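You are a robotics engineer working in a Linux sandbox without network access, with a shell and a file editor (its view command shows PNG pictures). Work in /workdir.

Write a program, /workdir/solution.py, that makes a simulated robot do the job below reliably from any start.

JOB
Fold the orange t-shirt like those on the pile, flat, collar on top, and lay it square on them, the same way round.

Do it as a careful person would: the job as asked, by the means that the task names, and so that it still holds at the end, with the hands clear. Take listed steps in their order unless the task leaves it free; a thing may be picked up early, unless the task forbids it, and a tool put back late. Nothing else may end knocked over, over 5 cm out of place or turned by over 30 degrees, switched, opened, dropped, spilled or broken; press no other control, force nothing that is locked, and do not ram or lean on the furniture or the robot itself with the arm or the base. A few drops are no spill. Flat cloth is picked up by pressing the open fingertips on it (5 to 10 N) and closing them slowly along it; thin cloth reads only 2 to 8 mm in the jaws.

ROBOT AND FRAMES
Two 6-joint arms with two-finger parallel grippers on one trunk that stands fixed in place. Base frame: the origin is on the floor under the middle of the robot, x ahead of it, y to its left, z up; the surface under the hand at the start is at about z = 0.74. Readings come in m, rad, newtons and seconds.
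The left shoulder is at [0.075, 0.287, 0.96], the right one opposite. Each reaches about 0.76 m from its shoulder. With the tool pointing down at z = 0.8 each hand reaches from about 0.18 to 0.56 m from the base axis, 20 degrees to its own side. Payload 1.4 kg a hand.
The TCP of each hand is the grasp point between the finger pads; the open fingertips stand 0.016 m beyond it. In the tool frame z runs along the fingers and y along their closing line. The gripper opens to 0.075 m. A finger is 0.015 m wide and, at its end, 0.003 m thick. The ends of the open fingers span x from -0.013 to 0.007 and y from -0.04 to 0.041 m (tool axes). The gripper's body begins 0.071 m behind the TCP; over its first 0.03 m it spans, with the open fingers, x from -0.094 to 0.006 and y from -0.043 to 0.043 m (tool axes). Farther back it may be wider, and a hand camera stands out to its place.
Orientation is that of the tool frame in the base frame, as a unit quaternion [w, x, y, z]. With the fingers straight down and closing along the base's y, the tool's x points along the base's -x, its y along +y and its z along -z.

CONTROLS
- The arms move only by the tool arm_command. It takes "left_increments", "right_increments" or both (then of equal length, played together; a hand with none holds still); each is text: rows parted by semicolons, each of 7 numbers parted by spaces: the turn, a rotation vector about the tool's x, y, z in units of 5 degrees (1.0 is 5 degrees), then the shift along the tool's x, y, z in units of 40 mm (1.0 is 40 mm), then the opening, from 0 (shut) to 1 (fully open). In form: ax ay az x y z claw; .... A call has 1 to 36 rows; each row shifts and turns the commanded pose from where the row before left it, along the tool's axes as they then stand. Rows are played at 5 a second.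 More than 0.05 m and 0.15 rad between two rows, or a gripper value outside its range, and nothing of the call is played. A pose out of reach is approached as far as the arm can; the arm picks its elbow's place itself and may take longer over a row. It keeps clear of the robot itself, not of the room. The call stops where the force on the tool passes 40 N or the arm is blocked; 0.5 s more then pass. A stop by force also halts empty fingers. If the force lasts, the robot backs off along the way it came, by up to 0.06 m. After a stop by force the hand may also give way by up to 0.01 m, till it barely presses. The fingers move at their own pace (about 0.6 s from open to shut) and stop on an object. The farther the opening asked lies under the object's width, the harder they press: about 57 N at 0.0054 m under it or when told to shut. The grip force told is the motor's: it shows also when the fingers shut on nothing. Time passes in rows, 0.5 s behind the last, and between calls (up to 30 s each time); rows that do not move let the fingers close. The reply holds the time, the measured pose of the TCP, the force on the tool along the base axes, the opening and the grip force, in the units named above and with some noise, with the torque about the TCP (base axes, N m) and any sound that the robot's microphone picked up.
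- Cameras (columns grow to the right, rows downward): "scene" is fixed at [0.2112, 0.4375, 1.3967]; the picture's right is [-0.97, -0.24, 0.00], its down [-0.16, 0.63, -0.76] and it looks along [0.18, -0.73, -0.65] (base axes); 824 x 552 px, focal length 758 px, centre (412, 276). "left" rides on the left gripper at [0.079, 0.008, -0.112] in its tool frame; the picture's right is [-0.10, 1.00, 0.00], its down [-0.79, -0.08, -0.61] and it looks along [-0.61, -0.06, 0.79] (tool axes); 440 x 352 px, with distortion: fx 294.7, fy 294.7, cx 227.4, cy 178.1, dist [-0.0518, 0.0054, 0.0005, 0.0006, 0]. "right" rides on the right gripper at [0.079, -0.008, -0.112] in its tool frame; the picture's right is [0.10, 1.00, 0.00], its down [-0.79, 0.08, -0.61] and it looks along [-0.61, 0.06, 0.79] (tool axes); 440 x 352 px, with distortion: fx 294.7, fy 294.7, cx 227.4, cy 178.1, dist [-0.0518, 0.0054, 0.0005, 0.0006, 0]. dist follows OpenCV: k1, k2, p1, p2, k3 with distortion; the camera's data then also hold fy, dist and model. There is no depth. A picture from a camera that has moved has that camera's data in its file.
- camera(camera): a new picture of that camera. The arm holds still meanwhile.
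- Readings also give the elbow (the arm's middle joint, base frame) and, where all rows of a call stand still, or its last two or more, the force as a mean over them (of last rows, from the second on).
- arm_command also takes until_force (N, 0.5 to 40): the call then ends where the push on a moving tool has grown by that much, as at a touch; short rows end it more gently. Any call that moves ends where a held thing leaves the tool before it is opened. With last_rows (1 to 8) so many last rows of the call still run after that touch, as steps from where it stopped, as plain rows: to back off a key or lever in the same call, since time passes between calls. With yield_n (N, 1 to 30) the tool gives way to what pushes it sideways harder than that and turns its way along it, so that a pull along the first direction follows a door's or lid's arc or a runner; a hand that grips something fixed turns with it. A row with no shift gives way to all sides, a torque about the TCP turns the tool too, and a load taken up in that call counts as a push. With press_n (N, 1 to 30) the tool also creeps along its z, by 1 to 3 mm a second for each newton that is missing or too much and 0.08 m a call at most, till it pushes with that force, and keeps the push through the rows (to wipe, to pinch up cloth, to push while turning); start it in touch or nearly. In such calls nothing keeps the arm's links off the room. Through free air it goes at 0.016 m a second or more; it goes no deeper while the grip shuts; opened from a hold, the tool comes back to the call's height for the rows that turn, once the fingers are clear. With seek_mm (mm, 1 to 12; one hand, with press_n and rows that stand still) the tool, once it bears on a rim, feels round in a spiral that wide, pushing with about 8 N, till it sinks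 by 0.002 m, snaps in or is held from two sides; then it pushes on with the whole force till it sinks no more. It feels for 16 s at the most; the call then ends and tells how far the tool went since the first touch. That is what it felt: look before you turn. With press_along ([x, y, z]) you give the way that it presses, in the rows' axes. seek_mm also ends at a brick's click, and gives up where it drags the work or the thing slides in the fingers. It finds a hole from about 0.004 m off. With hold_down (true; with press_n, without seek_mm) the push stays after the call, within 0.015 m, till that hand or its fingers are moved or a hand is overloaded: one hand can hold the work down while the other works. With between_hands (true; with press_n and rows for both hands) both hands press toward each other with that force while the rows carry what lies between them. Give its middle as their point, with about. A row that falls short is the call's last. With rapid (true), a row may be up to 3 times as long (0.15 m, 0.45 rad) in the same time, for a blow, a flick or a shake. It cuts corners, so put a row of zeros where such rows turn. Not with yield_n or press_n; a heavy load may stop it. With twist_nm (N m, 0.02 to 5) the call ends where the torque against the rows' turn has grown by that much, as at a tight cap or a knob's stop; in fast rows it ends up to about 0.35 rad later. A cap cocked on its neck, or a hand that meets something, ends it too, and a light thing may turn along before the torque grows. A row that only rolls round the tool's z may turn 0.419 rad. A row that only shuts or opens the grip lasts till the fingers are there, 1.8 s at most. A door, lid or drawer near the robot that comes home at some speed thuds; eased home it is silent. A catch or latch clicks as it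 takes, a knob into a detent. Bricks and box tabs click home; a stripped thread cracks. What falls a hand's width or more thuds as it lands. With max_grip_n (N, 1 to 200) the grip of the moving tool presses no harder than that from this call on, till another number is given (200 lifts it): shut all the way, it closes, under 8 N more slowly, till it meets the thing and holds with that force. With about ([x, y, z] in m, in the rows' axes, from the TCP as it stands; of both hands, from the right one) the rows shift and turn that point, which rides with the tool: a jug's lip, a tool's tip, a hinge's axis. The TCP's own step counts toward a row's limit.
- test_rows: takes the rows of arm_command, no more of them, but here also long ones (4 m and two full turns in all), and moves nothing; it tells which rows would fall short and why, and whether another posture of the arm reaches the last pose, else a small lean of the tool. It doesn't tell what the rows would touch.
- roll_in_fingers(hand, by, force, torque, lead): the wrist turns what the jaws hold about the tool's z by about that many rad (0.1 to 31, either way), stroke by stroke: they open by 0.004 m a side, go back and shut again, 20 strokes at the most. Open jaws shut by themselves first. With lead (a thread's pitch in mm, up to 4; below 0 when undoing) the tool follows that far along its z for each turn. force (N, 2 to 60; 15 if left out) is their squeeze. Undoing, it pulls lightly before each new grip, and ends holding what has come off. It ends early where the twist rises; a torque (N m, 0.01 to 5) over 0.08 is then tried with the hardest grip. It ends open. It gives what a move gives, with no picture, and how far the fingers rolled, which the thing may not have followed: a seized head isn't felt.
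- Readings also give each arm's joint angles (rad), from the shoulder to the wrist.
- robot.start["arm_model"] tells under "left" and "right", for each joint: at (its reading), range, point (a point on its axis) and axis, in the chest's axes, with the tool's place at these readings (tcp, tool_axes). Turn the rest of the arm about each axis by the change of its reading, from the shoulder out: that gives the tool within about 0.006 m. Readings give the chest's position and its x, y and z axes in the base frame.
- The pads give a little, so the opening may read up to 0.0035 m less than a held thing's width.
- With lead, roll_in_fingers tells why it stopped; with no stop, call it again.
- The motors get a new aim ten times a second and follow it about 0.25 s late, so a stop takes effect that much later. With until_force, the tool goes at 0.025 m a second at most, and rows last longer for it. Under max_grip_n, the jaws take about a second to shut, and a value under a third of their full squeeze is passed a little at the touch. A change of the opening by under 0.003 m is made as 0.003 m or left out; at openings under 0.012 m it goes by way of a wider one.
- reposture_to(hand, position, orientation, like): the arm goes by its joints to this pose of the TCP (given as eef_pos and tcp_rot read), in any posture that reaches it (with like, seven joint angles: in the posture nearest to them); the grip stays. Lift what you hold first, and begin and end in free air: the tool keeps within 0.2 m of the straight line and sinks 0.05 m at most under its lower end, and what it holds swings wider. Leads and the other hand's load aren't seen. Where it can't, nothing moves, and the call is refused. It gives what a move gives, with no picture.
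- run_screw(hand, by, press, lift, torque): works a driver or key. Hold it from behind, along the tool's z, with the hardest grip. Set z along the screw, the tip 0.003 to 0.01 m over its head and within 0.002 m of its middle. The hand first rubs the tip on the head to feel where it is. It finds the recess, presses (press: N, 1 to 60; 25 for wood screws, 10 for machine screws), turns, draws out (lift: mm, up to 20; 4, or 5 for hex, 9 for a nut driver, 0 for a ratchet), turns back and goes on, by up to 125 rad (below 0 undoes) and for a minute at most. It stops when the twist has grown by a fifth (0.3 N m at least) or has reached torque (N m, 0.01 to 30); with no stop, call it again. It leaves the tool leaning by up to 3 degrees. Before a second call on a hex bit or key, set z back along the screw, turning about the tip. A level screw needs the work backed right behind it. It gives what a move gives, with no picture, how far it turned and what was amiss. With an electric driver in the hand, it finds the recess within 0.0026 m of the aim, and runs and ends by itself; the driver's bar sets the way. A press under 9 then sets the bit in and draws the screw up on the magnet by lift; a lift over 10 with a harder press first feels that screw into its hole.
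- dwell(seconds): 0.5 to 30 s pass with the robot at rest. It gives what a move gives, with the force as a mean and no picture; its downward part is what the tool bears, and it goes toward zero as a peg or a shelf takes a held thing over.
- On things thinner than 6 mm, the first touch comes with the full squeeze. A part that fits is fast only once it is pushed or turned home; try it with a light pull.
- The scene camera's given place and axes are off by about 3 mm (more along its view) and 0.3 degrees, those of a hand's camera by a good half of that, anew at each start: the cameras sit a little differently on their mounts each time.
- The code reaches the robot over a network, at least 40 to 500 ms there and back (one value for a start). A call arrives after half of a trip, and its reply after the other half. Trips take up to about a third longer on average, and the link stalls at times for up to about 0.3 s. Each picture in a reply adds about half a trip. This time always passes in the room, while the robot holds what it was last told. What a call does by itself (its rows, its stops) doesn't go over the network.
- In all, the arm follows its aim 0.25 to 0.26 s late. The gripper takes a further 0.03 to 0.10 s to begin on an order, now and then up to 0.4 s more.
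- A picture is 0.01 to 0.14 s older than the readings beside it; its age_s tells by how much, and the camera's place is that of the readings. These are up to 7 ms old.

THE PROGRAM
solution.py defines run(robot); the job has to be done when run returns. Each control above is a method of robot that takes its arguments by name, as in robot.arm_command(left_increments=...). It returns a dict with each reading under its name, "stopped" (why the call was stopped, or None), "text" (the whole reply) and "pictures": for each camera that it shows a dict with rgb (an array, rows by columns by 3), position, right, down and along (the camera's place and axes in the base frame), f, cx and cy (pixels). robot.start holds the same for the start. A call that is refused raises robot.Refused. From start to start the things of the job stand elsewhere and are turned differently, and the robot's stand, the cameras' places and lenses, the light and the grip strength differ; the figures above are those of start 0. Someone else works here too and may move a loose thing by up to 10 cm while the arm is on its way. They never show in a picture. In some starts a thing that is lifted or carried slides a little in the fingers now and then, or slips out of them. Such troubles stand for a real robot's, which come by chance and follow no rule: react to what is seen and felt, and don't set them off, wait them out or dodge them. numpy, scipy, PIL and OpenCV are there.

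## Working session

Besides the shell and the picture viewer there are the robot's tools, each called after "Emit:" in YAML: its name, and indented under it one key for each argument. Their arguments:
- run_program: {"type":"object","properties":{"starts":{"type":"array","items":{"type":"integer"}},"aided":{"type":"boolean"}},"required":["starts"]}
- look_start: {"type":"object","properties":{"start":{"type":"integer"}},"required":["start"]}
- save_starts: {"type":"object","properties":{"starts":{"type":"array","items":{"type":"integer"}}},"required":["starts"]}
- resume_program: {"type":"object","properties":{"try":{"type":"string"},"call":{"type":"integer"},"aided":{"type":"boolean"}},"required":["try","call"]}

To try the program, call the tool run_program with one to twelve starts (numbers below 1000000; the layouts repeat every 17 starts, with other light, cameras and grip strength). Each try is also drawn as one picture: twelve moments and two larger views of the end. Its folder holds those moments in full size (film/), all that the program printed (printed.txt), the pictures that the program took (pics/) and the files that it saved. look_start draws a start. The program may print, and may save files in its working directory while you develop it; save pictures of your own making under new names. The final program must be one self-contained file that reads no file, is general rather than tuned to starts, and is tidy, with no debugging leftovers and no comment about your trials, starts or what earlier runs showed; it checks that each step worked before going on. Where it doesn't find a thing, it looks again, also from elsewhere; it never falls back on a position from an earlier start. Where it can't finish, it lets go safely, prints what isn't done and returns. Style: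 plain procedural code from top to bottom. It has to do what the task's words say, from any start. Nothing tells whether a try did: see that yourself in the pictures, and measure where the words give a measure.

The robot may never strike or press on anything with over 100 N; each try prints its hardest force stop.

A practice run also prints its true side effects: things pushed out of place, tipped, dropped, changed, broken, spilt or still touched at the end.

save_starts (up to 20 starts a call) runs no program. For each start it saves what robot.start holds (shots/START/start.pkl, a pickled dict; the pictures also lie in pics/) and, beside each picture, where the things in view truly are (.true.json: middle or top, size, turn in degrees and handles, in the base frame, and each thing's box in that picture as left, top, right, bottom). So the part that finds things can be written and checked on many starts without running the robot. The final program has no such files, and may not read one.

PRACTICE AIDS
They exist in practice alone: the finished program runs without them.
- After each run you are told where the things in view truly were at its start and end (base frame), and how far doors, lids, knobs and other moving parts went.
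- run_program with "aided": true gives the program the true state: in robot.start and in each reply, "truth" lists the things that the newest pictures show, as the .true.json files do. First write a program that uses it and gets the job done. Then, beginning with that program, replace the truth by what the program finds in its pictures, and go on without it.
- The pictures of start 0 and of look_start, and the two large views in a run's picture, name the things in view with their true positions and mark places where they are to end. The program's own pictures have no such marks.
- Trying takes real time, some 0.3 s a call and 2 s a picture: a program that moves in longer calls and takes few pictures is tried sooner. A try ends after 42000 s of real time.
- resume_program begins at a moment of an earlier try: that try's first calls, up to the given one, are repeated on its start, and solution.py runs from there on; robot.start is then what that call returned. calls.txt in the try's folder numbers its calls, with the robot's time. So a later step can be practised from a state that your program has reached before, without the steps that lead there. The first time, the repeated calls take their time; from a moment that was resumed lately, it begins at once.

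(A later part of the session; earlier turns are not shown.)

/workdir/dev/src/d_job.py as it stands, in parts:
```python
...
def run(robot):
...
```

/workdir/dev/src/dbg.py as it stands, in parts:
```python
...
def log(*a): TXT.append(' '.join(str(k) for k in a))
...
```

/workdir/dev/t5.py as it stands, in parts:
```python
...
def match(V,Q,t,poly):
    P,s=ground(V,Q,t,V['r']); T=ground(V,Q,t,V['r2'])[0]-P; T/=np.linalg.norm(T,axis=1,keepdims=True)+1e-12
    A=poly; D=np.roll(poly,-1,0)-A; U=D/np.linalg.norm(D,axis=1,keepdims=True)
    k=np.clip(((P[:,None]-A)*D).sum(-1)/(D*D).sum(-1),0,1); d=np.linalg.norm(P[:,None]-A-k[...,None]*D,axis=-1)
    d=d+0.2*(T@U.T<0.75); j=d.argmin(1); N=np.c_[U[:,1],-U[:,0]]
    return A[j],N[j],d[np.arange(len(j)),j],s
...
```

```bash
cd /workdir/dev && cat src/a_arm.py src/c_cloth.py
```

```text
"""Fold the orange t-shirt and lay it square on the pile.

Both hands fold in its left side, its right side and its upper half. The left hand then slides it beside the pile,
turned the pile's way round, draws it on to the pile and pats it flat. A look after each step tells what comes next.
"""
from contextlib import suppress

import cv2
import numpy as np
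from scipy.linalg import block_diag
from scipy.spatial.transform import Rotation

HANDS = ("left", "right")
SIDE = {"left": 1, "right": -1}
OTHER = {"left": "right", "right": "left"}
TABLE = 0.74
PILE_TOP = TABLE + 0.041
OPEN = 0.075
UP = np.array([0.0, 0.0, 1.0])

state = {}


class Trouble(Exception):
    """A step has failed; the text tells what is not done."""


# ---------------------------------------------------------------- geometry

def turn(vector):
    return Rotation.from_rotvec(vector).as_matrix()


def heading(degrees):
    return np.array([np.cos(np.radians(degrees)), np.sin(np.radians(degrees)), 0.0])


def bearing(vector):
    return np.degrees(np.arctan2(vector[1], vector[0]))


def wrapped(angle):
    return (angle + np.pi) % (2 * np.pi) - np.pi


def unit(vector):
    return vector / (np.linalg.norm(vector, axis=-1, keepdims=True) + 1e-12)


def tool(yaw, tilt=0.0, toward=None):
    """Fingers down and closing across the heading yaw; their tips lean by tilt toward a heading."""
    axis = heading((yaw if toward is None else toward) - 90)
    return turn(np.radians(tilt) * axis) @ turn(np.radians(yaw) * UP) @ np.diag([-1.0, 1.0, -1.0])


def placed(outline, frame):
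    """An outline's points on the table for a frame (x, y, yaw in rad, scale)."""
    c, s = np.cos(frame[2]), np.sin(frame[2])
    return frame[:2] + frame[3] * np.asarray(outline) @ np.array([[c, s], [-s, c]])


def within(points, frame):
    """Points on the table as along and across a frame."""
    return placed(np.asarray(points)[..., :2] - frame[:2], np.array([0, 0, -frame[2], 1]))


def blend(a, b, share):
    return a @ turn(share * Rotation.from_matrix(a.T @ b).as_rotvec())


# ---------------------------------------------------------------- the arms' build

UPPER_ARM, FOREARM, FOREARM_BEND = 0.264, 0.2523, 0.2409
WRIST, HAND_LENGTH, HAND_OFFSET = 0.074, 0.1664, 0.0439
# Balls that stand for the hand: x, y, z (tool axes), radius, and the way that they follow the opening.
HAND_BALLS = np.array([[x, s * y, z, radius, s * follows] for s in (-1, 1) for x, y, z, radius, follows in (
    (0.003, 0.002, 0.011, 0.01, 0.5), (-0.002, 0.018, -0.02, 0.012, 0.5), (-0.062, 0.023, -0.057, 0.008, 0.5),
    (-0.004, 0.051, -0.053, 0.014, 0), (-0.085, 0.051, -0.068, 0.012, 0))]
    + [[-0.05, 0, -0.11, 0.028, 0], [-0.046, 0, -0.17, 0.036, 0],
       [0.089, 0, -0.125, 0.012, 0], [0.028, 0, -0.115, 0.013, 0]])
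FINGERTIPS = [0, 5]
SAG = np.array([0, 0.01, 0, 0.025, 0, 0])
STAND_FRONT, STAND_TOP = 0.163, 0.864
WALL_RANGE = 0.56, 0.69


def shoulder(hand):
    return np.array([0.06, 0.3 * SIDE[hand], 0.96])


def joints(hand, position, axes):
    """Joint angles for tool poses, and how far the elbow has to stretch."""
    x, y, z = axes[..., 0], axes[..., 1], axes[..., 2]
    wrist = position - HAND_LENGTH * z - HAND_OFFSET * x - shoulder(hand)
    swing = np.arctan2(wrist[..., 1], wrist[..., 0])
    c, s = np.cos(swing), np.sin(swing)
    pitch = np.arctan2(-z[..., 2], z[..., 0] * c + z[..., 1] * s)
    yaw = np.arcsin(np.clip(z[..., 1] * c - z[..., 0] * s, -1, 1))
    back = np.stack([np.sin(pitch) * c, np.sin(pitch) * s, np.cos(pitch)], -1)
    roll = np.arctan2((y * back).sum(-1), -(x * back).sum(-1))
    out = np.hypot(wrist[..., 0], wrist[..., 1]) - 0.02 - WRIST * np.cos(pitch)
    high = wrist[..., 2] + WRIST * np.sin(pitch)
    stretch = np.hypot(out, high)
    span, rise = np.clip(stretch, 0.05, UPPER_ARM + FOREARM - 1e-6), np.arctan2(high, out)
    upper = rise + np.arccos(np.clip((UPPER_ARM ** 2 + span ** 2 - FOREARM ** 2) / (2 * UPPER_ARM * span), -1, 1))
    fore = rise - np.arccos(np.clip((FOREARM ** 2 + span ** 2 - UPPER_ARM ** 2) / (2 * FOREARM * span), -1, 1))
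    fore = fore - FOREARM_BEND
    return np.stack([swing, np.pi / 2 - upper, upper - fore, pitch + fore, yaw, roll], -1), stretch


def links_of(hand, angles):
    """The places of shoulder, elbow and wrist, the way the wrist points, and the normal of the arm's plane."""
    swing, lift, elbow, pitch = (angles[..., k, None] for k in range(4))
    out = np.cos(swing) * [1, 0, 0] + np.sin(swing) * [0, 1, 0]
    upper = np.pi / 2 - lift
    fore = upper - elbow
    ways = [np.cos(a) * out + np.sin(a) * UP for a in (upper, fore + FOREARM_BEND, fore - pitch)]
    root = shoulder(hand) + 0.02 * out
    bend = root + UPPER_ARM * ways[0]
    return root, bend, bend + FOREARM * ways[1], ways[2], np.cross(UP, out)


def tool_pose(hand, angles):
    """Tool poses for joint angles."""
    _, _, wrist, way, across = links_of(hand, angles)
    yaw, roll = angles[..., 4, None], angles[..., 5, None]
    back = np.cross(way, across)
    z = np.cos(yaw) * way + np.sin(yaw) * across
    x = -np.cos(roll) * back + np.sin(roll) * np.cross(back, z)
    return wrist + WRIST * way + HAND_LENGTH * z + HAND_OFFSET * x, np.stack([x, np.cross(z, x), z], -1)


def balls_of(hand, position, axes, gap):
    """Centres and radii of balls that fill the hand and the arm, for true poses, as the controller sees them."""
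    angles = joints(hand, position - state["local"][hand], axes)[0] - state["offsets"][hand]
    position, axes = tool_pose(hand, angles)
    local = HAND_BALLS[:, :3] + np.multiply.outer(gap, HAND_BALLS[:, 4:] * [0, 1, 0])
    root, bend, wrist, way, across = links_of(hand, angles)
    arm = [(wrist, 0.03), (wrist + WRIST * way + 0.063 * np.cross(way, across), 0.036), (bend, 0.07)]
    arm += [(bend + f * (wrist - bend), 0.045) for f in (0.25, 0.5, 0.75)]
    arm += [(bend + f * (root - bend), 0.045) for f in (0.25, 0.5)]
    centres = np.concatenate([position[..., None, :] + np.einsum("...ij,...kj->...ki", axes, local),
                              np.stack([centre for centre, _ in arm], -2)], -2)
    return centres, np.r_[HAND_BALLS[:, 3], [radius for _, radius in arm]]


def overlaps(a, b):
    """By how many metres each pair from two sets of balls is closer than it should be."""
    apart = np.linalg.norm(a[0][..., :, None, :] - b[0][..., None, :, :], axis=-1)
    return (0.018 + a[1][:, None] + b[1] - apart).reshape(*apart.shape[:-2], -1)


def shifted(hand, position, axes, offsets):
    """The pose that results when the joints stand off by these angles."""
    angles = joints(hand, position, axes)[0]
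    (p0, r0), (p1, r1) = tool_pose(hand, angles), tool_pose(hand, angles + offsets)
    return position + p1 - p0, r1 @ np.swapaxes(r0, -1, -2) @ axes


def strains(hand, position, axes, gap):
    """By how many metres true poses overstep the arm's reach, its joints' ends, the stand, table, pile and wall."""
    angles, stretch = joints(hand, position - state["local"][hand], axes)
    angles = angles - state["offsets"][hand]
    centres, radii = balls = balls_of(hand, position, axes, gap)
    front, top = centres[..., 0] - STAND_FRONT - 0.004, centres[..., 2] - STAND_TOP - 0.009
    stand = np.where((front > 0) & (top > 0), np.hypot(front, top), np.maximum(front, top))
    table = np.delete(TABLE - 0.004 + radii - centres[..., 2], FINGERTIPS, -1)
    if "pile" in state:
        beyond = np.abs(within(centres[..., :len(HAND_BALLS), :], state["pile"]["frame"])) - state["pile"]["outline"][2]
        beyond = np.concatenate([beyond, centres[..., :len(HAND_BALLS), 2:] - PILE_TOP], -1)
        clear = np.linalg.norm(np.maximum(beyond, 0), axis=-1) + np.minimum(beyond.max(-1), 0)
        wall = np.clip(state["pile"]["frame"][1] + 0.19, *WALL_RANGE)
        table = np.concatenate([table, HAND_BALLS[:, 3] - 0.004 - clear, centres[..., 1] + radii - wall], -1)
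    reach = np.stack([0.19 - stretch, stretch - 0.508, 0.2 * (-1.2 - angles[..., 1])], -1)
    return np.concatenate([reach, 0.2 * (np.abs(angles[..., 3:]) - [1.5, 1.45, 2.0]), radii - stand, table], -1), balls


def tcp_for(tip, axes, gap=0.0):
    """The TCP that puts the middle between the fingertips over tip, their lowest corner at its height."""
    lever = axes @ np.array([-0.003, 0, 0.016])
    lever[..., 2] -= 0.01 * np.abs(axes[..., 2, 0]) + (gap / 2 + 0.002) * np.abs(axes[..., 2, 1])
    return tip - lever


def tip_of(pose):
    return pose[0] - tcp_for(np.zeros(3), pose[1], pose[2])


def plan(goals, weights=None, smooth=1.0):
    """Poses for each hand's list of (tip, axes, gap) goals, turned no more than reach and room call for.

    A hand's weights tell how much a turn about the vertical, the tool's x and the tool's y is shunned.
    """
    hands, count = list(goals), max(len(path) for path in goals.values())
    tips, wanted, gaps = ({hand: np.array([path[min(k, len(path) - 1)][part] for k in range(count)])
                           for hand, path in goals.items()} for part in range(3))
    size = 3 * len(hands)

    def poses_of(turns):
        poses, shape = {}, (*turns.shape[:-1], 3, 3)
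        for k, hand in enumerate(hands):
            yaw, lean, tilt = (turn((turns[..., 3 * k + i, None] * axis).reshape(-1, 3)).reshape(shape)
                               for i, axis in enumerate((UP, [1, 0, 0], [0, 1, 0])))
            axes = yaw @ wanted[hand] @ lean @ tilt
            poses[hand] = tcp_for(tips[hand], axes, gaps[hand]), axes, gaps[hand]
        return poses

    def faults_of(turns):
        faults, balls = zip(*[strains(hand, *pose) for hand, pose in poses_of(turns).items()])
        return np.concatenate(faults + ((overlaps(*balls),) if len(balls) == 2 else ()), -1)

    prior = np.kron(np.eye(count), np.diag(np.ravel([(weights or {}).get(hand, (1, 1, 1)) for hand in hands]) ** 2))
    steps = np.kron(np.diff(np.eye(count), axis=0), np.eye(size))
    prior = prior + smooth ** 2 * steps.T @ steps
    turns = np.zeros((count, size))
    for round_ in range(45):
        faults = faults_of(turns + 1e-4 * np.eye(size + 1, size, -1)[:, None])
        softness = 0.0012 + 0.01 * 0.85 ** round_
        costs = 0.15 * np.logaddexp(0, faults / softness)
        slopes = (costs[1:] - costs[0]) / 1e-4
        normal = prior + block_diag(*np.einsum("ink,jnk->nij", slopes, slopes))
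        step = -np.linalg.solve(normal, prior @ turns.ravel() + np.einsum("ink,nk->ni", slopes, costs[0]).ravel())
        turns += 0.6 * step.reshape(count, size) / max(1, np.abs(step).max() / 0.25)
    worst = faults_of(turns).max(-1)
    if worst.max() > 0.004:
        places = ", ".join(f"{hand} hand at {tips[hand][worst.argmax()].round(2)}" for hand in hands)
        raise Trouble(f"out of reach: {places}")
    return {hand: list(zip(*poses)) for hand, poses in poses_of(turns).items()}


# ---------------------------------------------------------------- moving

def read_pose(hand):
    w, x, y, z = state["reply"][hand + "_tcp_rot"]
    return np.array(state["reply"][hand + "_eef_pos"]), Rotation.from_quat([x, y, z, w]).as_matrix()


def gap_of(hand):
    return state["reply"][hand + "_finger_gap"]


def true_pose(hand):
    position, axes = shifted(hand, *read_pose(hand), state["offsets"][hand])
    return position + state["local"][hand], axes, gap_of(hand)


def to_command(hand, pose):
    position, axes = shifted(hand, pose[0] - state["local"][hand], pose[1], -state["offsets"][hand])
    return position + state["push"][hand], axes, pose[2]


def aim_of(hand):
    """The true pose that the hand was last sent to."""
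    position, axes, gap = state["command"][hand]
    position, axes = shifted(hand, position - state["push"][hand], axes, state["offsets"][hand])
    return position + state["local"][hand], axes, gap


def rows_between(a, b, step):
    angle = Rotation.from_matrix(a[1].T @ b[1]).magnitude()
    return max(1, int(np.ceil(max(np.linalg.norm(b[0] - a[0]) / step, angle / 0.145) - 0.02)))


def move(paths, step=0.04):
    """Lead the hands through their lists of true poses (TCP, axes, gap), in step with each other."""
    length = max(len(path) for path in paths.values())
    poses = {hand: [state["command"][hand]] for hand in paths}
    for k in range(length):
        goals = {hand: to_command(hand, path[min(k, len(path) - 1)]) for hand, path in paths.items()}
        count = max(rows_between(poses[hand][-1], goals[hand], step) for hand in paths)
        for hand, b in goals.items():
            a = poses[hand][-1]
            poses[hand] += [(a[0] + (b[0] - a[0]) * f, blend(a[1], b[1], f), a[2] + (b[2] - a[2]) * f)
                            for f in np.arange(1, count + 1) / count]
    for first in range(0, len(next(iter(poses.values()))) - 1, 36):
        parts = {hand: poses[hand][first:first + 37] for hand in paths}
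        rows = {hand + "_increments": ";".join(map(row_text, part, part[1:])) for hand, part in parts.items()}
        state["command"] |= {hand: part[-1] for hand, part in parts.items()}  #D
        reply = state["reply"] = state["robot"].arm_command(**rows)
        state["command"] |= {hand: part[-1] for hand, part in parts.items()}
        short = max(np.linalg.norm(read_pose(hand)[0] - state["command"][hand][0]) for hand in paths)
        if reply["stopped"] or ("out of reach" in reply["text"] and short > 0.02):
            for hand in paths:
                state["command"][hand] = (*read_pose(hand), state["command"][hand][2])
            raise Trouble(f"the arm fell short of its way ({reply['stopped'] or 'out of reach'})")


def row_text(a, b):
    angles = np.degrees(Rotation.from_matrix(a[1].T @ b[1]).as_rotvec()) / 5
    shift = a[1].T @ (b[0] - a[0]) / 0.04
    return " ".join(f"{value:.5f}" for value in (*angles, *shift, np.clip(b[2] / OPEN, 0, 1)))


def travel(goals):
    """Take empty hands to these poses by evenly turning joints, keeping them off the table."""
    paths = {}
    for hand, goal in goals.items():
        state["local"][hand], state["push"][hand] = np.zeros(3), np.zeros(3)
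        start = aim_of(hand)
        a, b = joints(hand, *start[:2])[0], joints(hand, *goal[:2])[0]
        positions, axes = tool_pose(hand, a + (b - a) * np.linspace(0, 1, 121)[1:-1, None])
        positions[:, 2] = np.maximum(positions[:, 2], min(start[0][2], goal[0][2], 0.9))
        paths[hand] = [start] + [(p, r, goal[2]) for p, r in zip(positions, axes)] + [goal]
    keep = [0]
    for k in range(1, 120):
        if any(rows_between(path[keep[-1]], path[k + 1], 0.045) > 1 for path in paths.values()):
            keep.append(k)
    move({hand: [path[k] for k in keep[1:] + [120]] for hand, path in paths.items()}, 0.048)


def parked(hand):
    return np.array([0.3, 0.45 * SIDE[hand], 0.95]), tool(20 * SIDE[hand], 15), OPEN


def park(hands=HANDS):
    away = [hand for hand in hands if np.linalg.norm(aim_of(hand)[0] - parked(hand)[0]) > 0.03]
    if away:
        travel({hand: parked(hand) for hand in away})


def begin(robot):
    state.update(robot=robot, reply=robot.start, offsets={}, local={}, push={}, command={}, repeats=0)
    for hand in HANDS:
        state["offsets"][hand] = SAG.copy()
        state["local"][hand], state["push"][hand] = np.zeros(3), np.zeros(3)
        state["command"][hand] = (*read_pose(hand), min(gap_of(hand), OPEN))


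# ---------------------------------------------------------------- handling cloth

def plan_pinches(wishes, gap, lean=0.0, weights=(1, 8, 0.7)):
    """Pinches of edges for (spot, inward heading) wishes: one finger stands on spot, the other one closes toward it.

    Leaning outward, the hand puts more of its push on the outer finger. A repeated step leans a little differently.
    """
    goals, lean = {}, lean + (0, -2, 2)[state["repeats"] % 3]
    for hand, (spot, inward) in wishes.items():
        easy = 0.6 * bearing(spot - shoulder(hand)[:2])
        axes = tool(easy + (inward - easy) % 180 - 90, lean, inward)
        goals[hand] = [(np.r_[spot, TABLE + height] - heading(inward) * opening / 2, axes, opening)
                       for height, opening in ((0.04, gap), (-0.005, gap), (-0.005, 0.0))]
    grasps = {}
    for hand, poses in plan(goals, dict.fromkeys(goals, weights), 20).items():
        spot, inward = wishes[hand]
        axes = poses[1][1]
        across = unit(axes[:, 1] * [1, 1, 0]) * np.sign(axes[:, 1] @ heading(inward))
        grasps[hand] = {"spot": np.array(spot), "axes": axes, "across": across, "gap": gap,
                        "outward": unit(spot - shoulder(hand)[:2])}
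        log("   pinch", hand, np.round(spot, 3), "change", round(bearing(across) - inward), "lean", np.degrees(axes[2, 1]).round(), "tilt", np.degrees(np.arcsin(axes[2, 0])).round())  #D
    return grasps


def pinch_pose(grasp, height, gap=None, back=0.0):
    gap = grasp["gap"] if gap is None else gap
    tip = np.r_[grasp["spot"] - back * grasp["outward"], height] - grasp["across"] * gap / 2
    return tcp_for(tip, grasp["axes"], gap), grasp["axes"], gap


def goal_over(grasp, height):
    return tip_of(pinch_pose(grasp, TABLE + height)), grasp["axes"], grasp["gap"]


def poses_for(goals, weights=None):
    return {hand: path[0] for hand, path in plan({hand: [goal] for hand, goal in goals.items()}, weights).items()}


def hover(grasp, height=0.026):
    return [pinch_pose(grasp, TABLE + height)] * 2


def make_up_lag(hand):
    state["push"][hand] = state["command"][hand][0] - read_pose(hand)[0]


def settle(hand, shirt, spread=0.02):
    """Close over an edge of the shirt, see by how much the hand is off the place where it is thought to be."""
    view = take_view(hand)
    edges, height = edges_of(view, orange(view["rgb"]), 3), FORMS[shirt["form"]][2]
    near = np.linalg.norm(on_plane(edges[0], camera_pose(view), height)[0] - true_pose(hand)[0][:2], axis=1) < 0.11
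    edges, outline = (edges[0][near], edges[1][near]), placed(shirt["outline"], shirt["frame"])
    error, misses = fit_edges([edges], lambda x: ([camera_pose(view, error=x)], outline),
                              np.array([0.008] * 3 + [spread, spread, 0.0005]), height, 0.03)
    note("settle", hand, (error[3:5] * 1000).round(), round(share_on(misses), 2), len(misses[0]))  #D
    if len(misses[0]) < 25 or share_on(misses) < 0.4 or np.linalg.norm(error[3:]) > 0.055 * share_on(misses):
        raise Trouble(f"the shirt's edge is not under the {hand} hand")
    state["local"][hand] = error[3:]


def pinch(grasps, press=0.005, back=0.0):
    """From hovering, press the open fingertips on the table, and shut them with the inner one staying where it is.

    The fingertips of a stretched arm creep outward under the push; they are held back by so much.
    """
    feeling = dict(grasps)
    for hand in grasps:
        make_up_lag(hand)
    move({hand: [pinch_pose(grasp, TABLE + z, None, back / 3) for z in (0.012, 0.003, -0.004)]
          for hand, grasp in grasps.items()})
    for depth in (0.004, 0.009, 0.014, 0.019):
        for hand in list(feeling):
            height = tip_of(true_pose(hand))[2] - TABLE
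            log("   touch", hand, round(height * 1000, 1), depth)  #D
            if height + depth > 0.004:
                state["local"][hand][2] += 0.001 - height
                state["push"][hand][2] = np.clip(state["push"][hand][2], -0.004, 0)
                del feeling[hand]
        if not feeling:
            break
        move({hand: [pinch_pose(grasp, TABLE - depth - 0.005, None, back / 3)] for hand, grasp in feeling.items()})
    move({hand: [pinch_pose(grasp, TABLE - press, grasp["gap"] * (1 - shut), back * min(1, 0.5 + shut))
                 for shut in np.r_[np.linspace(0, 1, 8), 1]] for hand, grasp in grasps.items()})
    for hand in grasps:
        state["push"][hand] = np.zeros(3)
    check_hold(grasps, 0.0011)


def check_hold(hands, least=0.0007):
    for hand in hands:
        if gap_of(hand) < least:
            raise Trouble(f"the {hand} hand has no hold of the shirt")


def brush_off(tip, axes, onward):
    """Goals that let go at tip and stroke the pinched bit of cloth flat on the way out, rising clear of the stand."""
    return [(np.maximum(tip + onward * far + UP * high, [STAND_FRONT + 0.06 if high > 0.01 else 0, -1, 0]), axes, 0.014)
            for far, high in ((0, 0), (0, 0), (0.015, 0.002), (0.03, 0.005), (0.036, 0.03), (0.036, 0.07))]


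def let_go():
    """Open the hands where they are, raise those that are low, and take them aside."""
    for hand in HANDS:
        state["push"][hand] = np.zeros(3)
        position, axes, held = true_pose(hand)
        if position[2] < 0.9:
            gap, eased = max(held, 0.03), position + 0.004 * UP
            clear = np.maximum(tip_of((position, axes, gap)) + 0.09 * UP, [0.24, -1, 0])
            with suppress(Trouble):
                move({hand: [(eased, axes, held)] + [(eased, axes, gap)] * 3 + [(position + 0.03 * UP, axes, gap)]})
            with suppress(Trouble):
                move(plan({hand: [(clear, axes, gap)]}))
    park()
```

```bash
cd /workdir && ls runs/090_start140 runs/090_start140/pics | head -80; cat runs/090_start140/printed.txt; cat dev/mont.py; cat dev/src/dbg.py
```

```text
runs/090_start140:
calls.txt
film
film.png
log.pkl
log.txt
pics
printed.txt
solution.py
state.pkl
views.pkl

runs/090_start140/pics:
000_left.json
000_left.png
000_right.json
000_right.png
000_scene.json
000_scene.png
004_left.json
004_left.png
006_left.json
006_left.png
010_right.json
010_right.png
013_right.json
013_right.png
017_left.json
017_left.png
019_left.json
019_left.png
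025_right.json
025_right.png
031_left.json
031_left.png
042_left.json
042_left.png
046_right.json
046_right.png
048_scene.json
048_scene.png
052_left.json
052_left.png
058_right.json
058_right.png
069_left.json
069_left.png
073_right.json
073_right.png
076_scene.json
076_scene.png
084_left.json
084_left.png
088_right.json
088_right.png
091_scene.json
091_scene.png
094_left.json
094_left.png
095_right.json
095_right.png
106_left.json
106_left.png
109_right.json
109_right.png
112_scene.json
112_scene.png
114_left.json
114_left.png
123_left.json
123_left.png
125_left.json
125_left.png
128_left.json
128_left.png
130_left.json
130_left.png
132_left.json
132_left.png
Not done: the folded t-shirt does not lie square on the pile (the shirt is not found neatly folded).
import sys,cv2,numpy as np,glob,os
# mont.py out cols height files...
out,cols,H=sys.argv[1],int(sys.argv[2]),int(sys.argv[3]); ims=[]
for f in sys.argv[4:]:
    im=cv2.imread(f); im=cv2.resize(im,(round(im.shape[1]*H/im.shape[0]),H),interpolation=cv2.INTER_AREA if H<im.shape[0] else cv2.INTER_CUBIC)
    cv2.putText(im,os.path.basename(f)[:-4],(4,16),0,0.55,(0,255,255),1,cv2.LINE_AA); ims.append(im)
rows=[np.hstack(ims[i:i+cols]) for i in range(0,len(ims),cols)]
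W=max(r.shape[1] for r in rows)
cv2.imwrite(out,np.vstack([np.pad(r,((0,0),(0,W-r.shape[1]),(0,0))) for r in rows]))


import time, pickle, copy, base64
np.set_printoptions(precision=3, suppress=True, linewidth=170)
LOG=[]; SNAP={}; T0=time.time(); TXT=[]; TRUTH={}
def log(*a): TXT.append(' '.join(str(k) for k in a))
def note(*a):
    log('##',*a)
    if a[0] in ('EXC','!!','off'): print(f"[{state['robot'].n}]",*a)
def snap(): return copy.deepcopy({k:v for k,v in state.items() if k not in('robot','reply')})
class Spy:
    def __init__(s,robot,n=0): s.r=robot; s.start=robot.start; s.Refused=robot.Refused; s.n=n
    def __getattr__(s,name):
        def call(**k):
            import sys
            SNAP[s.n]=(SNAP.get(s.n,(snap(),))[0],snap())
            r=getattr(s.r,name)(**k); s.n+=1; SNAP[s.n]=(snap(),None)
            f=sys._getframe(1); tags=[]
            while f and len(tags)<4 and f.f_code.co_name not in ('run','_run'): tags.append(f.f_code.co_name); f=f.f_back
            tag='<'.join(t for t in tags if t not in ('move','take_view','job'))
            LOG.append((s.n,tag,{k:v for k,v in r.items() if k!='pictures'},state['command'].copy())); TRUTH.update({t['name']:t for t in r.get('truth',[])})
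            if name=='arm_command':
                for h in HANDS:
                    if h+'_increments' in k:
                        c=state['command'][h]; p=np.array(r[h+'_eef_pos']); w,x,y,z=r[h+'_tcp_rot']; R=Rotation.from_quat([x,y,z,w]).as_matrix()
                        log(f"[{s.n}] {tag} t={r['t']:.1f} w={time.time()-T0:.0f} n={k[h+'_increments'].count(';')+1} {h[0]} tip={tip_of((p,R,r[h+'_finger_gap'])).round(3)} err={((p-c[0])*1000).round()} F={np.round(r[h+'_ft_force'])} gap={r[h+'_finger_gap']} gf={r[h+'_finger_force']:.0f}")
                extra=[l for l in r['text'].split('\n') if not l.startswith(('left_','right_','chest','t:','left j','right j','stops so far'))]
                if extra: note('!!',extra)
            else: log(f"[{s.n}] {tag} {name} {k} w={time.time()-T0:.0f}")
            return r
        return call
VIEWS={}
_make_view=make_view
def make_view(name,picture):
    v=_make_view(name,picture); VIEWS[state['robot'].n]=v; return v
def dump():
    pickle.dump(LOG,open('log.pkl','wb')); SNAP['end']=snap(); pickle.dump(SNAP,open('state.pkl','wb')); open('log.txt','w').write('\n'.join(TXT)+'\n')
    pickle.dump({n:{k:x for k,x in v.items() if k!='rgb'}|{'hidden':np.packbits(v['hidden'])} for n,v in VIEWS.items()},open('views.pkl','wb'))
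RESUME=None; _run=run
def after(): pass
def job(): lay_on_pile(state['shirt'],state['table'])
def run(robot):
    spy=Spy(robot,RESUME[0] if RESUME else 0)
    try:
        if RESUME:
            begin(spy); state.update(pickle.loads(base64.b64decode(RESUME[1]))); job()
        else: _run(spy)
        after()
    except Exception as e:
        import traceback; note('EXC',repr(e),[f'{f.name}:{f.lineno}' for f in traceback.extract_tb(e.__traceback__)[1:]])
        if type(robot).__name__=='Fake': raise
    finally: dump()
def show(cam='scene'):
    take_view(cam); log('    ',[(k['name'][7:11],k['centre'],k['yaw']+90,k['tilt']) for k in TRUTH.values() if 'yaw' in k], [(k['corners'],k['top_z'],k.get('own_corners'),k.get('neck')) for k in TRUTH.values() if 'corners' in k])
def inspect(frame,hand='left',z=0.79,dirs=(0,60,120,180,270)):
    mount = orthonormal(np.array([[-0.1 * SIDE[hand], 1, 0], [-0.79, -0.08 * SIDE[hand], -0.61],[-0.61, -0.06 * SIDE[hand], 0.79]]).T)
    for d in dirs:
        dd,el,r,roll=(a.ravel() for a in np.meshgrid(np.radians(d+np.degrees(frame[2])+np.arange(-30,31,10)),np.radians(np.arange(15,56,5)),[0.24,0.28,0.32],np.radians(np.arange(0,360,15))))
        off=np.c_[np.cos(dd)*np.cos(el),np.sin(dd)*np.cos(el),np.sin(el)]; cam=np.r_[frame[:2],z]+r[:,None]*off; along=-off
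        down=unit(-UP+along*along[:,2:]); down=down*np.cos(roll)[:,None]+np.cross(along,down)*np.sin(roll)[:,None]
        axes=np.stack([np.cross(down,along),down,along],-1)@mount.T; places=cam-axes@np.array([0.079,0.008*SIDE[hand],-0.112])
        f,b=strains(hand,places,axes,OPEN); ang=joints(hand,places,axes)[0]
        good=(f<-0.004).all(1)&(np.abs(ang[:,3:])<[1.42,1.4,1.93]).all(1)&(places[:,0]>0.2)&((b[0][...,2]-b[1]).min(1)>0.84)&((b[0][...,1]+b[1]).max(1)<max(0.62,frame[1]+0.2))
        if not good.any(): log('no inspect',d); continue
        k=np.where(good,-el-0.5*np.abs(wrapped(dd-np.radians(d)-frame[2]))-0.1*np.abs(wrapped(roll)),-99).argmax()
        p,R,g=aim_of(hand)
        travel({hand:(np.r_[frame[:2]-[0.05,0],1.0],tool(0,20),OPEN)}); travel({hand:(places[k],axes[k],OPEN)}); take_view(hand)
B0={}
def tell(label,cam='left'):
    cam and take_view(cam); b=[k for k in TRUTH.values() if 'blue' in k['name']]; o=[k for k in TRUTH.values() if 'corners' in k]
    if not b or not o: return
    b,o=b[0],o[0]; b0=B0.setdefault('b',b); fr=np.r_[b0['centre'][:2],np.radians(b0['yaw']+90),1]; f=lambda p:(within(p,fr)*1000).round().astype(int).tolist()
    C=[f(c)+[round((c[2]-0.74)*1000)] for c in o['corners']]; m=np.mean(C,0); C.sort(key=lambda c:np.arctan2(c[1]-m[1],c[0]-m[0]))
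    t=f"{label} blue {f(b['centre'])} {b['yaw']-b0['yaw']:.0f} {C} sep {np.linalg.norm(np.subtract(*o['own_corners'][:2]))*1e3:.0f} top {o['top_z']}"; print(t if label=='end' else f"{label} {o['top_z']}" if label=='top' else t[:t.index('[[')]+t[t.index('sep'):t.index('top')],end='\n' if label=='end' else '; '); log('TELL',t)
```

```bash
cd /workdir/runs/090_start140 && python3 ../../dev/mont.py /tmp/m.png 3 400 pics/091_scene.png pics/106_left.png pics/109_right.png pics/112_scene.png pics/114_left.png pics/123_left.png && grep -n "^##\|^    " log.txt | cut -c1-260 | tail -40
```

```text
12:## survey [ 0.243 -0.001  0.013  1.   ] [0.98, 0.99, 0.98, 0.99, 0.73]
21:## folded [0.447 0.536 0.035 1.   ] 0.84 [0.964 0.    0.    0.   ]
28:## settle right [ 4. -1.] 0.98 113
37:## settle left [ 18. -11.] 0.98 59
54:## forms [0.091 0.128 0.099 0.054]
55:## fit half [0.238 0.005] 1.2 [-0.006 -0.007 -0.01   0.     0.     0.     0.001  0.    -0.   ] 0.99
57:     [('blue', [0.45, 0.527, 0.771], 3.0, 0), ('grey', [0.453, 0.531, 0.75], 2.0, 0)] [([[0.247, -0.178, 0.742], [0.635, -0.26, 0.742], [0.715, 0.112, 0.746], [0.24, 0.078, 0.75]], 0.774, [[0.247, -0.178, 0.742], [0.256, -0.012, 0.755], [0.633, -0.044, 0.76
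63:## settle left [2. 2.] 0.98 107
72:## settle right [22.  6.] 0.88 57
89:## forms [0.018 0.03  0.074 0.042]
90:## fit strip [0.236 0.006] -1.0 [-0.008 -0.006 -0.009 -0.006 -0.009 -0.012  0.     0.004 -0.006] 0.99
92:     [('blue', [0.45, 0.527, 0.771], 3.0, 0), ('grey', [0.453, 0.531, 0.75], 2.0, 0)] [([[0.244, -0.092, 0.753], [0.714, -0.088, 0.742], [0.714, 0.094, 0.745], [0.24, 0.075, 0.75]], 0.769, [[0.242, -0.017, 0.755], [0.256, -0.007, 0.76], [0.623, -0.049, 0.76
104:## forms [0.019 0.031 0.074 0.042]
105:## fit strip [0.224 0.004] -0.7 [-0.006 -0.005 -0.01  -0.007 -0.01  -0.011  0.001  0.004 -0.006] 1.0
107:     [('blue', [0.45, 0.527, 0.771], 3.0, 0), ('grey', [0.453, 0.531, 0.75], 2.0, 0)] [([[0.231, -0.092, 0.753], [0.701, -0.088, 0.743], [0.702, 0.094, 0.746], [0.227, 0.077, 0.75]], 0.769, [[0.23, -0.017, 0.755], [0.243, -0.006, 0.76], [0.61, -0.049, 0.76
115:## settle left [11. -8.] 0.87 104
117:## settle right [7. 2.] 0.88 101
137:## forms [0.    0.    0.004 0.036]
138:## fit folded [0.34  0.004] 0.5 [-0.016 -0.01  -0.002] 0.78
140:     [('blue', [0.45, 0.527, 0.771], 3.0, 0), ('grey', [0.453, 0.531, 0.75], 2.0, 0)] [([[0.229, -0.087, 0.762], [0.446, -0.092, 0.759], [0.444, 0.096, 0.744], [0.224, 0.086, 0.751]], 0.787, [[0.246, -0.014, 0.752], [0.255, -0.003, 0.75], [0.279, -0.048, 0
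147:## folded [0.448 0.534 0.043 1.   ] 0.84 [0.929 0.    0.    0.   ]
148:## stage [ -0.132  -0.245 177.994]
156:## fit folded [0.469 0.245] 13.6 [-0.011 -0.01   0.002] 0.83
157:## fit folded [0.468 0.245] 102.7 [-0.031  0.011  0.001] 0.8
158:## fit folded [0.47  0.245] 193.8 [-0.011 -0.01  -0.002] 0.83
159:## fit folded [0.468 0.246] 282.4 [-0.03   0.011 -0.001] 0.81
160:## folded [0.469 0.245 0.237 1.   ] 0.83 [0.054 0.    0.    0.   ]
165:## fit folded [0.47  0.243] -75.1 [-0.029  0.012  0.   ] 0.77
166:## fit folded [0.471 0.246] 14.6 [-0.01  -0.01   0.001] 0.84
167:## fit folded [0.47  0.243] 105.0 [-0.029  0.012 -0.001] 0.77
168:## fit folded [0.471 0.245] 194.7 [-0.01  -0.01  -0.001] 0.84
169:## folded [0.471 0.246 0.255 1.   ] 0.84 [0.    0.071 0.    0.   ]
174:## fit folded [0.47  0.242] -74.5 [-0.031  0.012  0.   ] 0.75
175:## fit folded [0.47  0.244] 15.3 [-0.011 -0.01   0.001] 0.83
176:## fit folded [0.47  0.242] 105.5 [-0.031  0.011 -0.001] 0.76
177:## fit folded [0.47  0.244] 195.4 [-0.011 -0.01  -0.001] 0.82
178:## folded [0.47  0.244 0.267 1.   ] 0.83 [0.    0.036 0.    0.   ]
```

View /tmp/m.png

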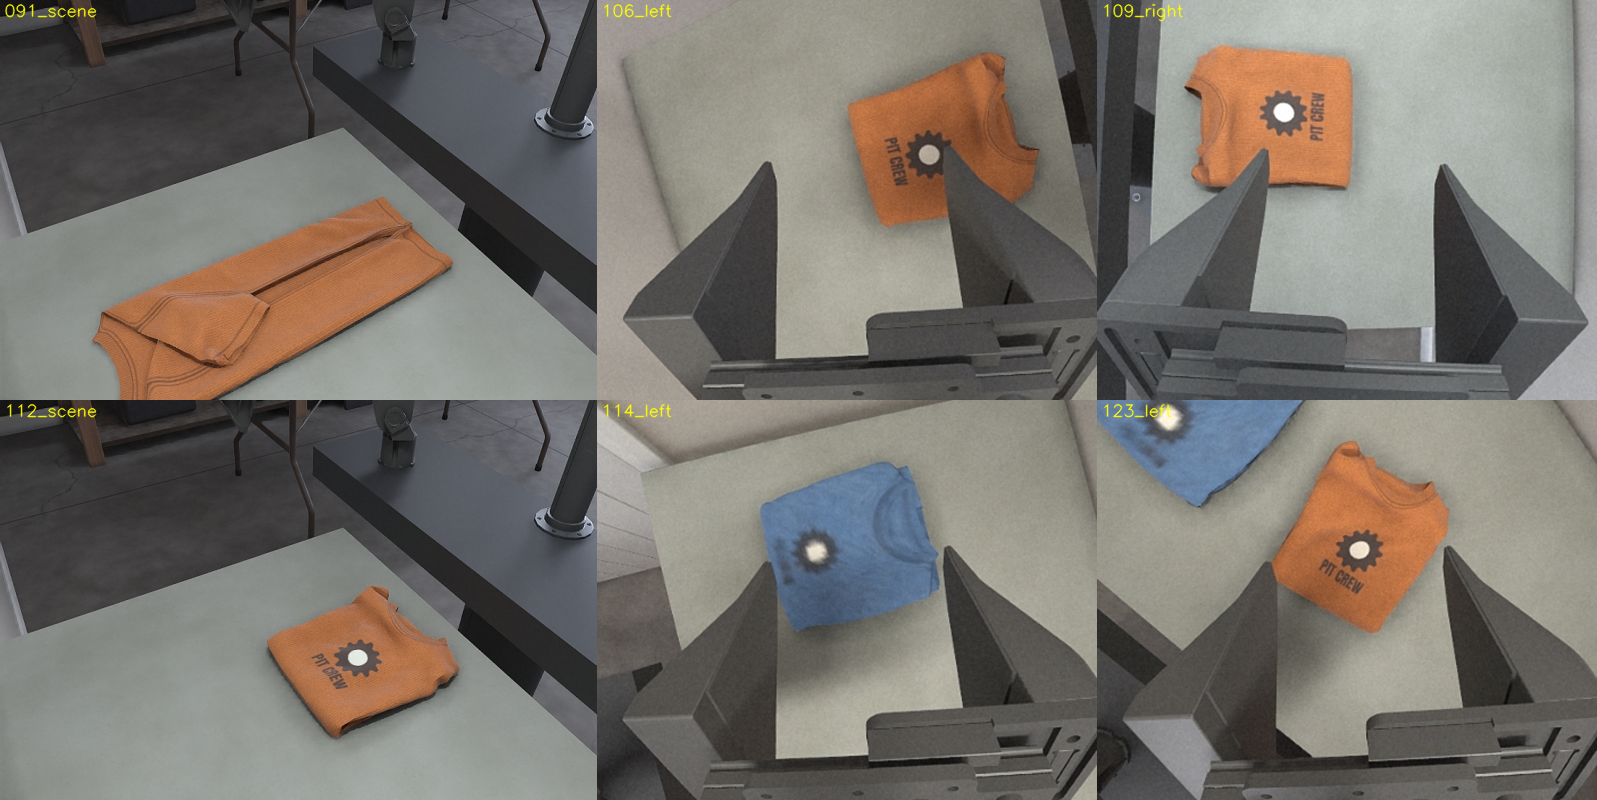

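```bash
cd /workdir/runs && sed -n 108,141p 090_start140/log.txt | cut -c1-420; for r in 090_start13[89] 090_start14[1-9]; do echo $r; grep -A3 "fit folded" $r/log.txt | head -3 | cut -c1-420 | grep -v "^\["; done
```

```text
   pinch left [0.675 0.064] change -359 lean 0.0 tilt -47.0
   pinch right [ 0.673 -0.066] change -1 lean -0.0 tilt -46.0
[71] travel<fold_in_half<attempt t=149.5 w=642 n=14 l tip=[0.691 0.084 0.814] err=[-5.  2. -1.] F=[-7.  0.  0.] gap=0.0547 gf=0
[71] travel<fold_in_half<attempt t=149.5 w=642 n=14 r tip=[ 0.69 -0.08  0.82] err=[-6. -1. -1.] F=[-7. -1.  1.] gap=0.0549 gf=0
[72] fold_in_half<attempt<fold t=150.8 w=643 n=2 l tip=[0.695 0.082 0.78 ] err=[-1. -0.  3.] F=[-6.  2.  0.] gap=0.0547 gf=0
[72] fold_in_half<attempt<fold t=150.8 w=643 n=2 r tip=[ 0.694 -0.079  0.784] err=[-3.  0.  1.] F=[0. 0. 2.] gap=0.0549 gf=0
[73] settle<fold_in_half<attempt camera {'camera': 'left'} w=643
## settle left [11. -8.] 0.87 104
[74] settle<fold_in_half<attempt camera {'camera': 'right'} w=644
## settle right [7. 2.] 0.88 101
[75] pinch<fold_in_half<attempt t=152.8 w=660 n=3 l tip=[0.684 0.088 0.745] err=[ 1. -3.  8.] F=[-5.  1.  4.] gap=0.0548 gf=0
[75] pinch<fold_in_half<attempt t=152.8 w=660 n=3 r tip=[ 0.688 -0.08   0.752] err=[-0.  3.  6.] F=[-6. -1.  4.] gap=0.055 gf=0
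   touch left 0.4 0.004
   touch right 0.6 0.004
[76] pinch<fold_in_half<attempt t=155.3 w=720 n=9 l tip=[0.669 0.071 0.746] err=[14. -4. 14.] F=[5. 1. 5.] gap=0.0029 gf=50
[76] pinch<fold_in_half<attempt t=155.3 w=720 n=9 r tip=[ 0.674 -0.061  0.753] err=[13.  4. 12.] F=[ 4. -0.  4.] gap=0.003 gf=49
[77] fold_in_half<attempt<fold t=156.3 w=744 n=1 l tip=[0.669 0.068 0.749] err=[ 3. -2.  5.] F=[-6.  2.  1.] gap=0.0029 gf=50
[77] fold_in_half<attempt<fold t=156.3 w=744 n=1 r tip=[ 0.675 -0.059  0.757] err=[4. 1. 6.] F=[-6. -2.  2.] gap=0.003 gf=50
[78] fold_in_half<attempt<fold t=161.9 w=885 n=23 l tip=[0.263 0.081 0.764] err=[-1. -2.  4.] F=[ 0. -0.  1.] gap=0.0027 gf=50
[78] fold_in_half<attempt<fold t=161.9 w=885 n=23 r tip=[ 0.266 -0.053  0.766] err=[-2. -1.  3.] F=[0. 1. 1.] gap=0.003 gf=51
[79] fold_in_half<attempt<fold t=163.8 w=931 n=6 l tip=[0.254 0.113 0.825] err=[ 5. -4. -2.] F=[-0.  1. -1.] gap=0.0138 gf=0
[79] fold_in_half<attempt<fold t=163.8 w=931 n=6 r tip=[ 0.256 -0.077  0.826] err=[ 4.  6. -4.] F=[ 0. -0. -1.] gap=0.014 gf=0
[80] travel<park<look_with_both t=168.5 w=943 n=20 r tip=[ 0.317 -0.451  0.933] err=[ 2.  1. -3.] F=[ 1. -1. -1.] gap=0.0747 gf=0
[81] travel<look_at<look_with_both t=175.3 w=946 n=30 l tip=[0.372 0.002 1.092] err=[ 0.  1. -0.] F=[-2.  1. -2.] gap=0.075 gf=0
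[82] look_at<look_with_both<find_again camera {'camera': 'left'} w=947
[83] travel<park<look_with_both t=178.7 w=949 n=12 l tip=[0.309 0.449 0.931] err=[ 0. -3. -1.] F=[2. 1. 1.] gap=0.075 gf=0
[84] travel<look_at<look_with_both t=182.2 w=951 n=14 r tip=[ 0.41  -0.11   1.095] err=[ 0. -2. -3.] F=[-2.  0. -2.] gap=0.0747 gf=0
[85] look_at<look_with_both<find_again camera {'camera': 'right'} w=952
[86] travel<park<look_with_both t=186.5 w=954 n=16 r tip=[ 0.316 -0.448  0.933] err=[ 1.  4. -2.] F=[ 2. -0.  0.] gap=0.0747 gf=0
## forms [0.    0.    0.004 0.036]
## fit folded [0.34  0.004] 0.5 [-0.016 -0.01  -0.002] 0.78
[87] show<fold camera {'camera': 'scene'} w=955
     [('blue', [0.45, 0.527, 0.771], 3.0, 0), ('grey', [0.453, 0.531, 0.75], 2.0, 0)] [([[0.229, -0.087, 0.762], [0.446, -0.092, 0.759], [0.444, 0.096, 0.744], [0.224, 0.086, 0.751]], 0.787, [[0.246, -0.014, 0.752], [0.255, -0.003, 0.75], [0.279, -0.048, 0.753], [0.274, 0.046, 0.751]], [0.233, -0.008, 0.749])]
[88] travel<look_at<find_folded t=191.2 w=957 n=17 l tip=[0.431 0.461 1.087] err=[ 2.  0. -2.] F=[-2.  0. -2.] gap=0.075 gf=0
090_start138
fit folded [0.381 0.416] 29.2 [-0.005 -0.004  0.001] 0.83
fit folded [0.38  0.417] 118.3 [-0.027  0.017 -0.   ] 0.78
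fit folded [0.381 0.416] 209.4 [-0.005 -0.004 -0.001] 0.82
090_start139
fit folded [0.503 0.35 ] -5.2 [-0.008 -0.005  0.002] 0.83
fit folded [0.503 0.352] 83.6 [-0.028  0.011 -0.   ] 0.76
fit folded [0.502 0.35 ] 175.7 [-0.006 -0.005 -0.001] 0.79
090_start141
fit folded [0.36  0.381] 0.7 [-0.005 -0.004  0.002] 0.81
fit folded [0.362 0.382] 88.4 [-0.026  0.013 -0.   ] 0.76
fit folded [0.36  0.381] 180.3 [-0.006 -0.003 -0.001] 0.79
090_start142
fit folded [0.521 0.379] -23.6 [-0.008 -0.005  0.002] 0.86
fit folded [0.521 0.379] 65.4 [-0.029  0.013  0.   ] 0.8
fit folded [0.521 0.379] 155.8 [-0.008 -0.005 -0.   ] 0.82
090_start143
fit folded [0.422 0.431] 1.8 [-0.009 -0.006  0.002] 0.83
fit folded [0.421 0.432] 90.6 [-0.029  0.012 -0.   ] 0.77
fit folded [0.422 0.431] 181.7 [-0.009 -0.005 -0.001] 0.78
090_start144
fit folded [0.3   0.461] 13.2 [-0.008 -0.003  0.002] 0.84
fit folded [0.299 0.461] 102.7 [-0.026  0.015  0.001] 0.79
fit folded [0.3   0.461] 193.2 [-0.009 -0.002 -0.   ] 0.81
090_start145
fit folded [0.495 0.444] 22.0 [-0.005 -0.003  0.001] 0.84
fit folded [0.496 0.446] 111.3 [-0.025  0.014 -0.   ] 0.72
fit folded [0.494 0.444] 202.4 [-0.004 -0.002 -0.001] 0.79
090_start146
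fit folded [0.539 0.388] -21.0 [-0.009 -0.006  0.001] 0.81
fit folded [0.539 0.39 ] 68.9 [-0.027  0.016 -0.001] 0.8
fit folded [0.539 0.389] 158.5 [-0.008 -0.005  0.001] 0.8
090_start147
fit folded [0.395 0.401] 22.3 [-0.005 -0.006  0.001] 0.79
fit folded [0.394 0.401] 110.8 [-0.029  0.016  0.   ] 0.8
fit folded [0.395 0.401] 202.3 [-0.005 -0.006 -0.   ] 0.78
090_start148
fit folded [0.441 0.47 ] -0.7 [-0.011 -0.006  0.002] 0.85
fit folded [0.441 0.47 ] 88.6 [-0.03   0.009  0.   ] 0.81
fit folded [0.44 0.47] 178.8 [-0.011 -0.006 -0.   ] 0.81
090_start149
fit folded [0.422 0.361] -26.2 [-0.01  -0.006  0.001] 0.84
fit folded [0.423 0.36 ] 63.4 [-0.03   0.012  0.   ] 0.8
fit folded [0.422 0.361] 153.5 [-0.01  -0.006 -0.   ] 0.83
```

```bash
cd /workdir/runs && python3 - <<'E'
import glob,re,subprocess
fs=[]
for r in sorted(glob.glob('090_start*')):
    L=open(r+'/log.txt').read().split('\n')
    i=[k for k,l in enumerate(L) if 'fit folded' in l][0]
    n=[int(re.match(r'\[(\d+)\]',l).group(1)) for l in L[:i] if 'camera' in l and 'right' in l][-1]
    fs.append(f'{r}/pics/{n:03d}_right.png')
subprocess.run(['python3','../dev/mont.py','/tmp/m.png','4','352']+fs)
print(fs)
E
```

```text
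['090_start138/pics/010_right.png', '090_start139/pics/010_right.png', '090_start140/pics/010_right.png', '090_start141/pics/010_right.png', '090_start142/pics/010_right.png', '090_start143/pics/010_right.png', '090_start144/pics/010_right.png', '090_start145/pics/010_right.png', '090_start146/pics/010_right.png', '090_start147/pics/010_right.png', '090_start148/pics/010_right.png', '090_start149/pics/010_right.png']
```

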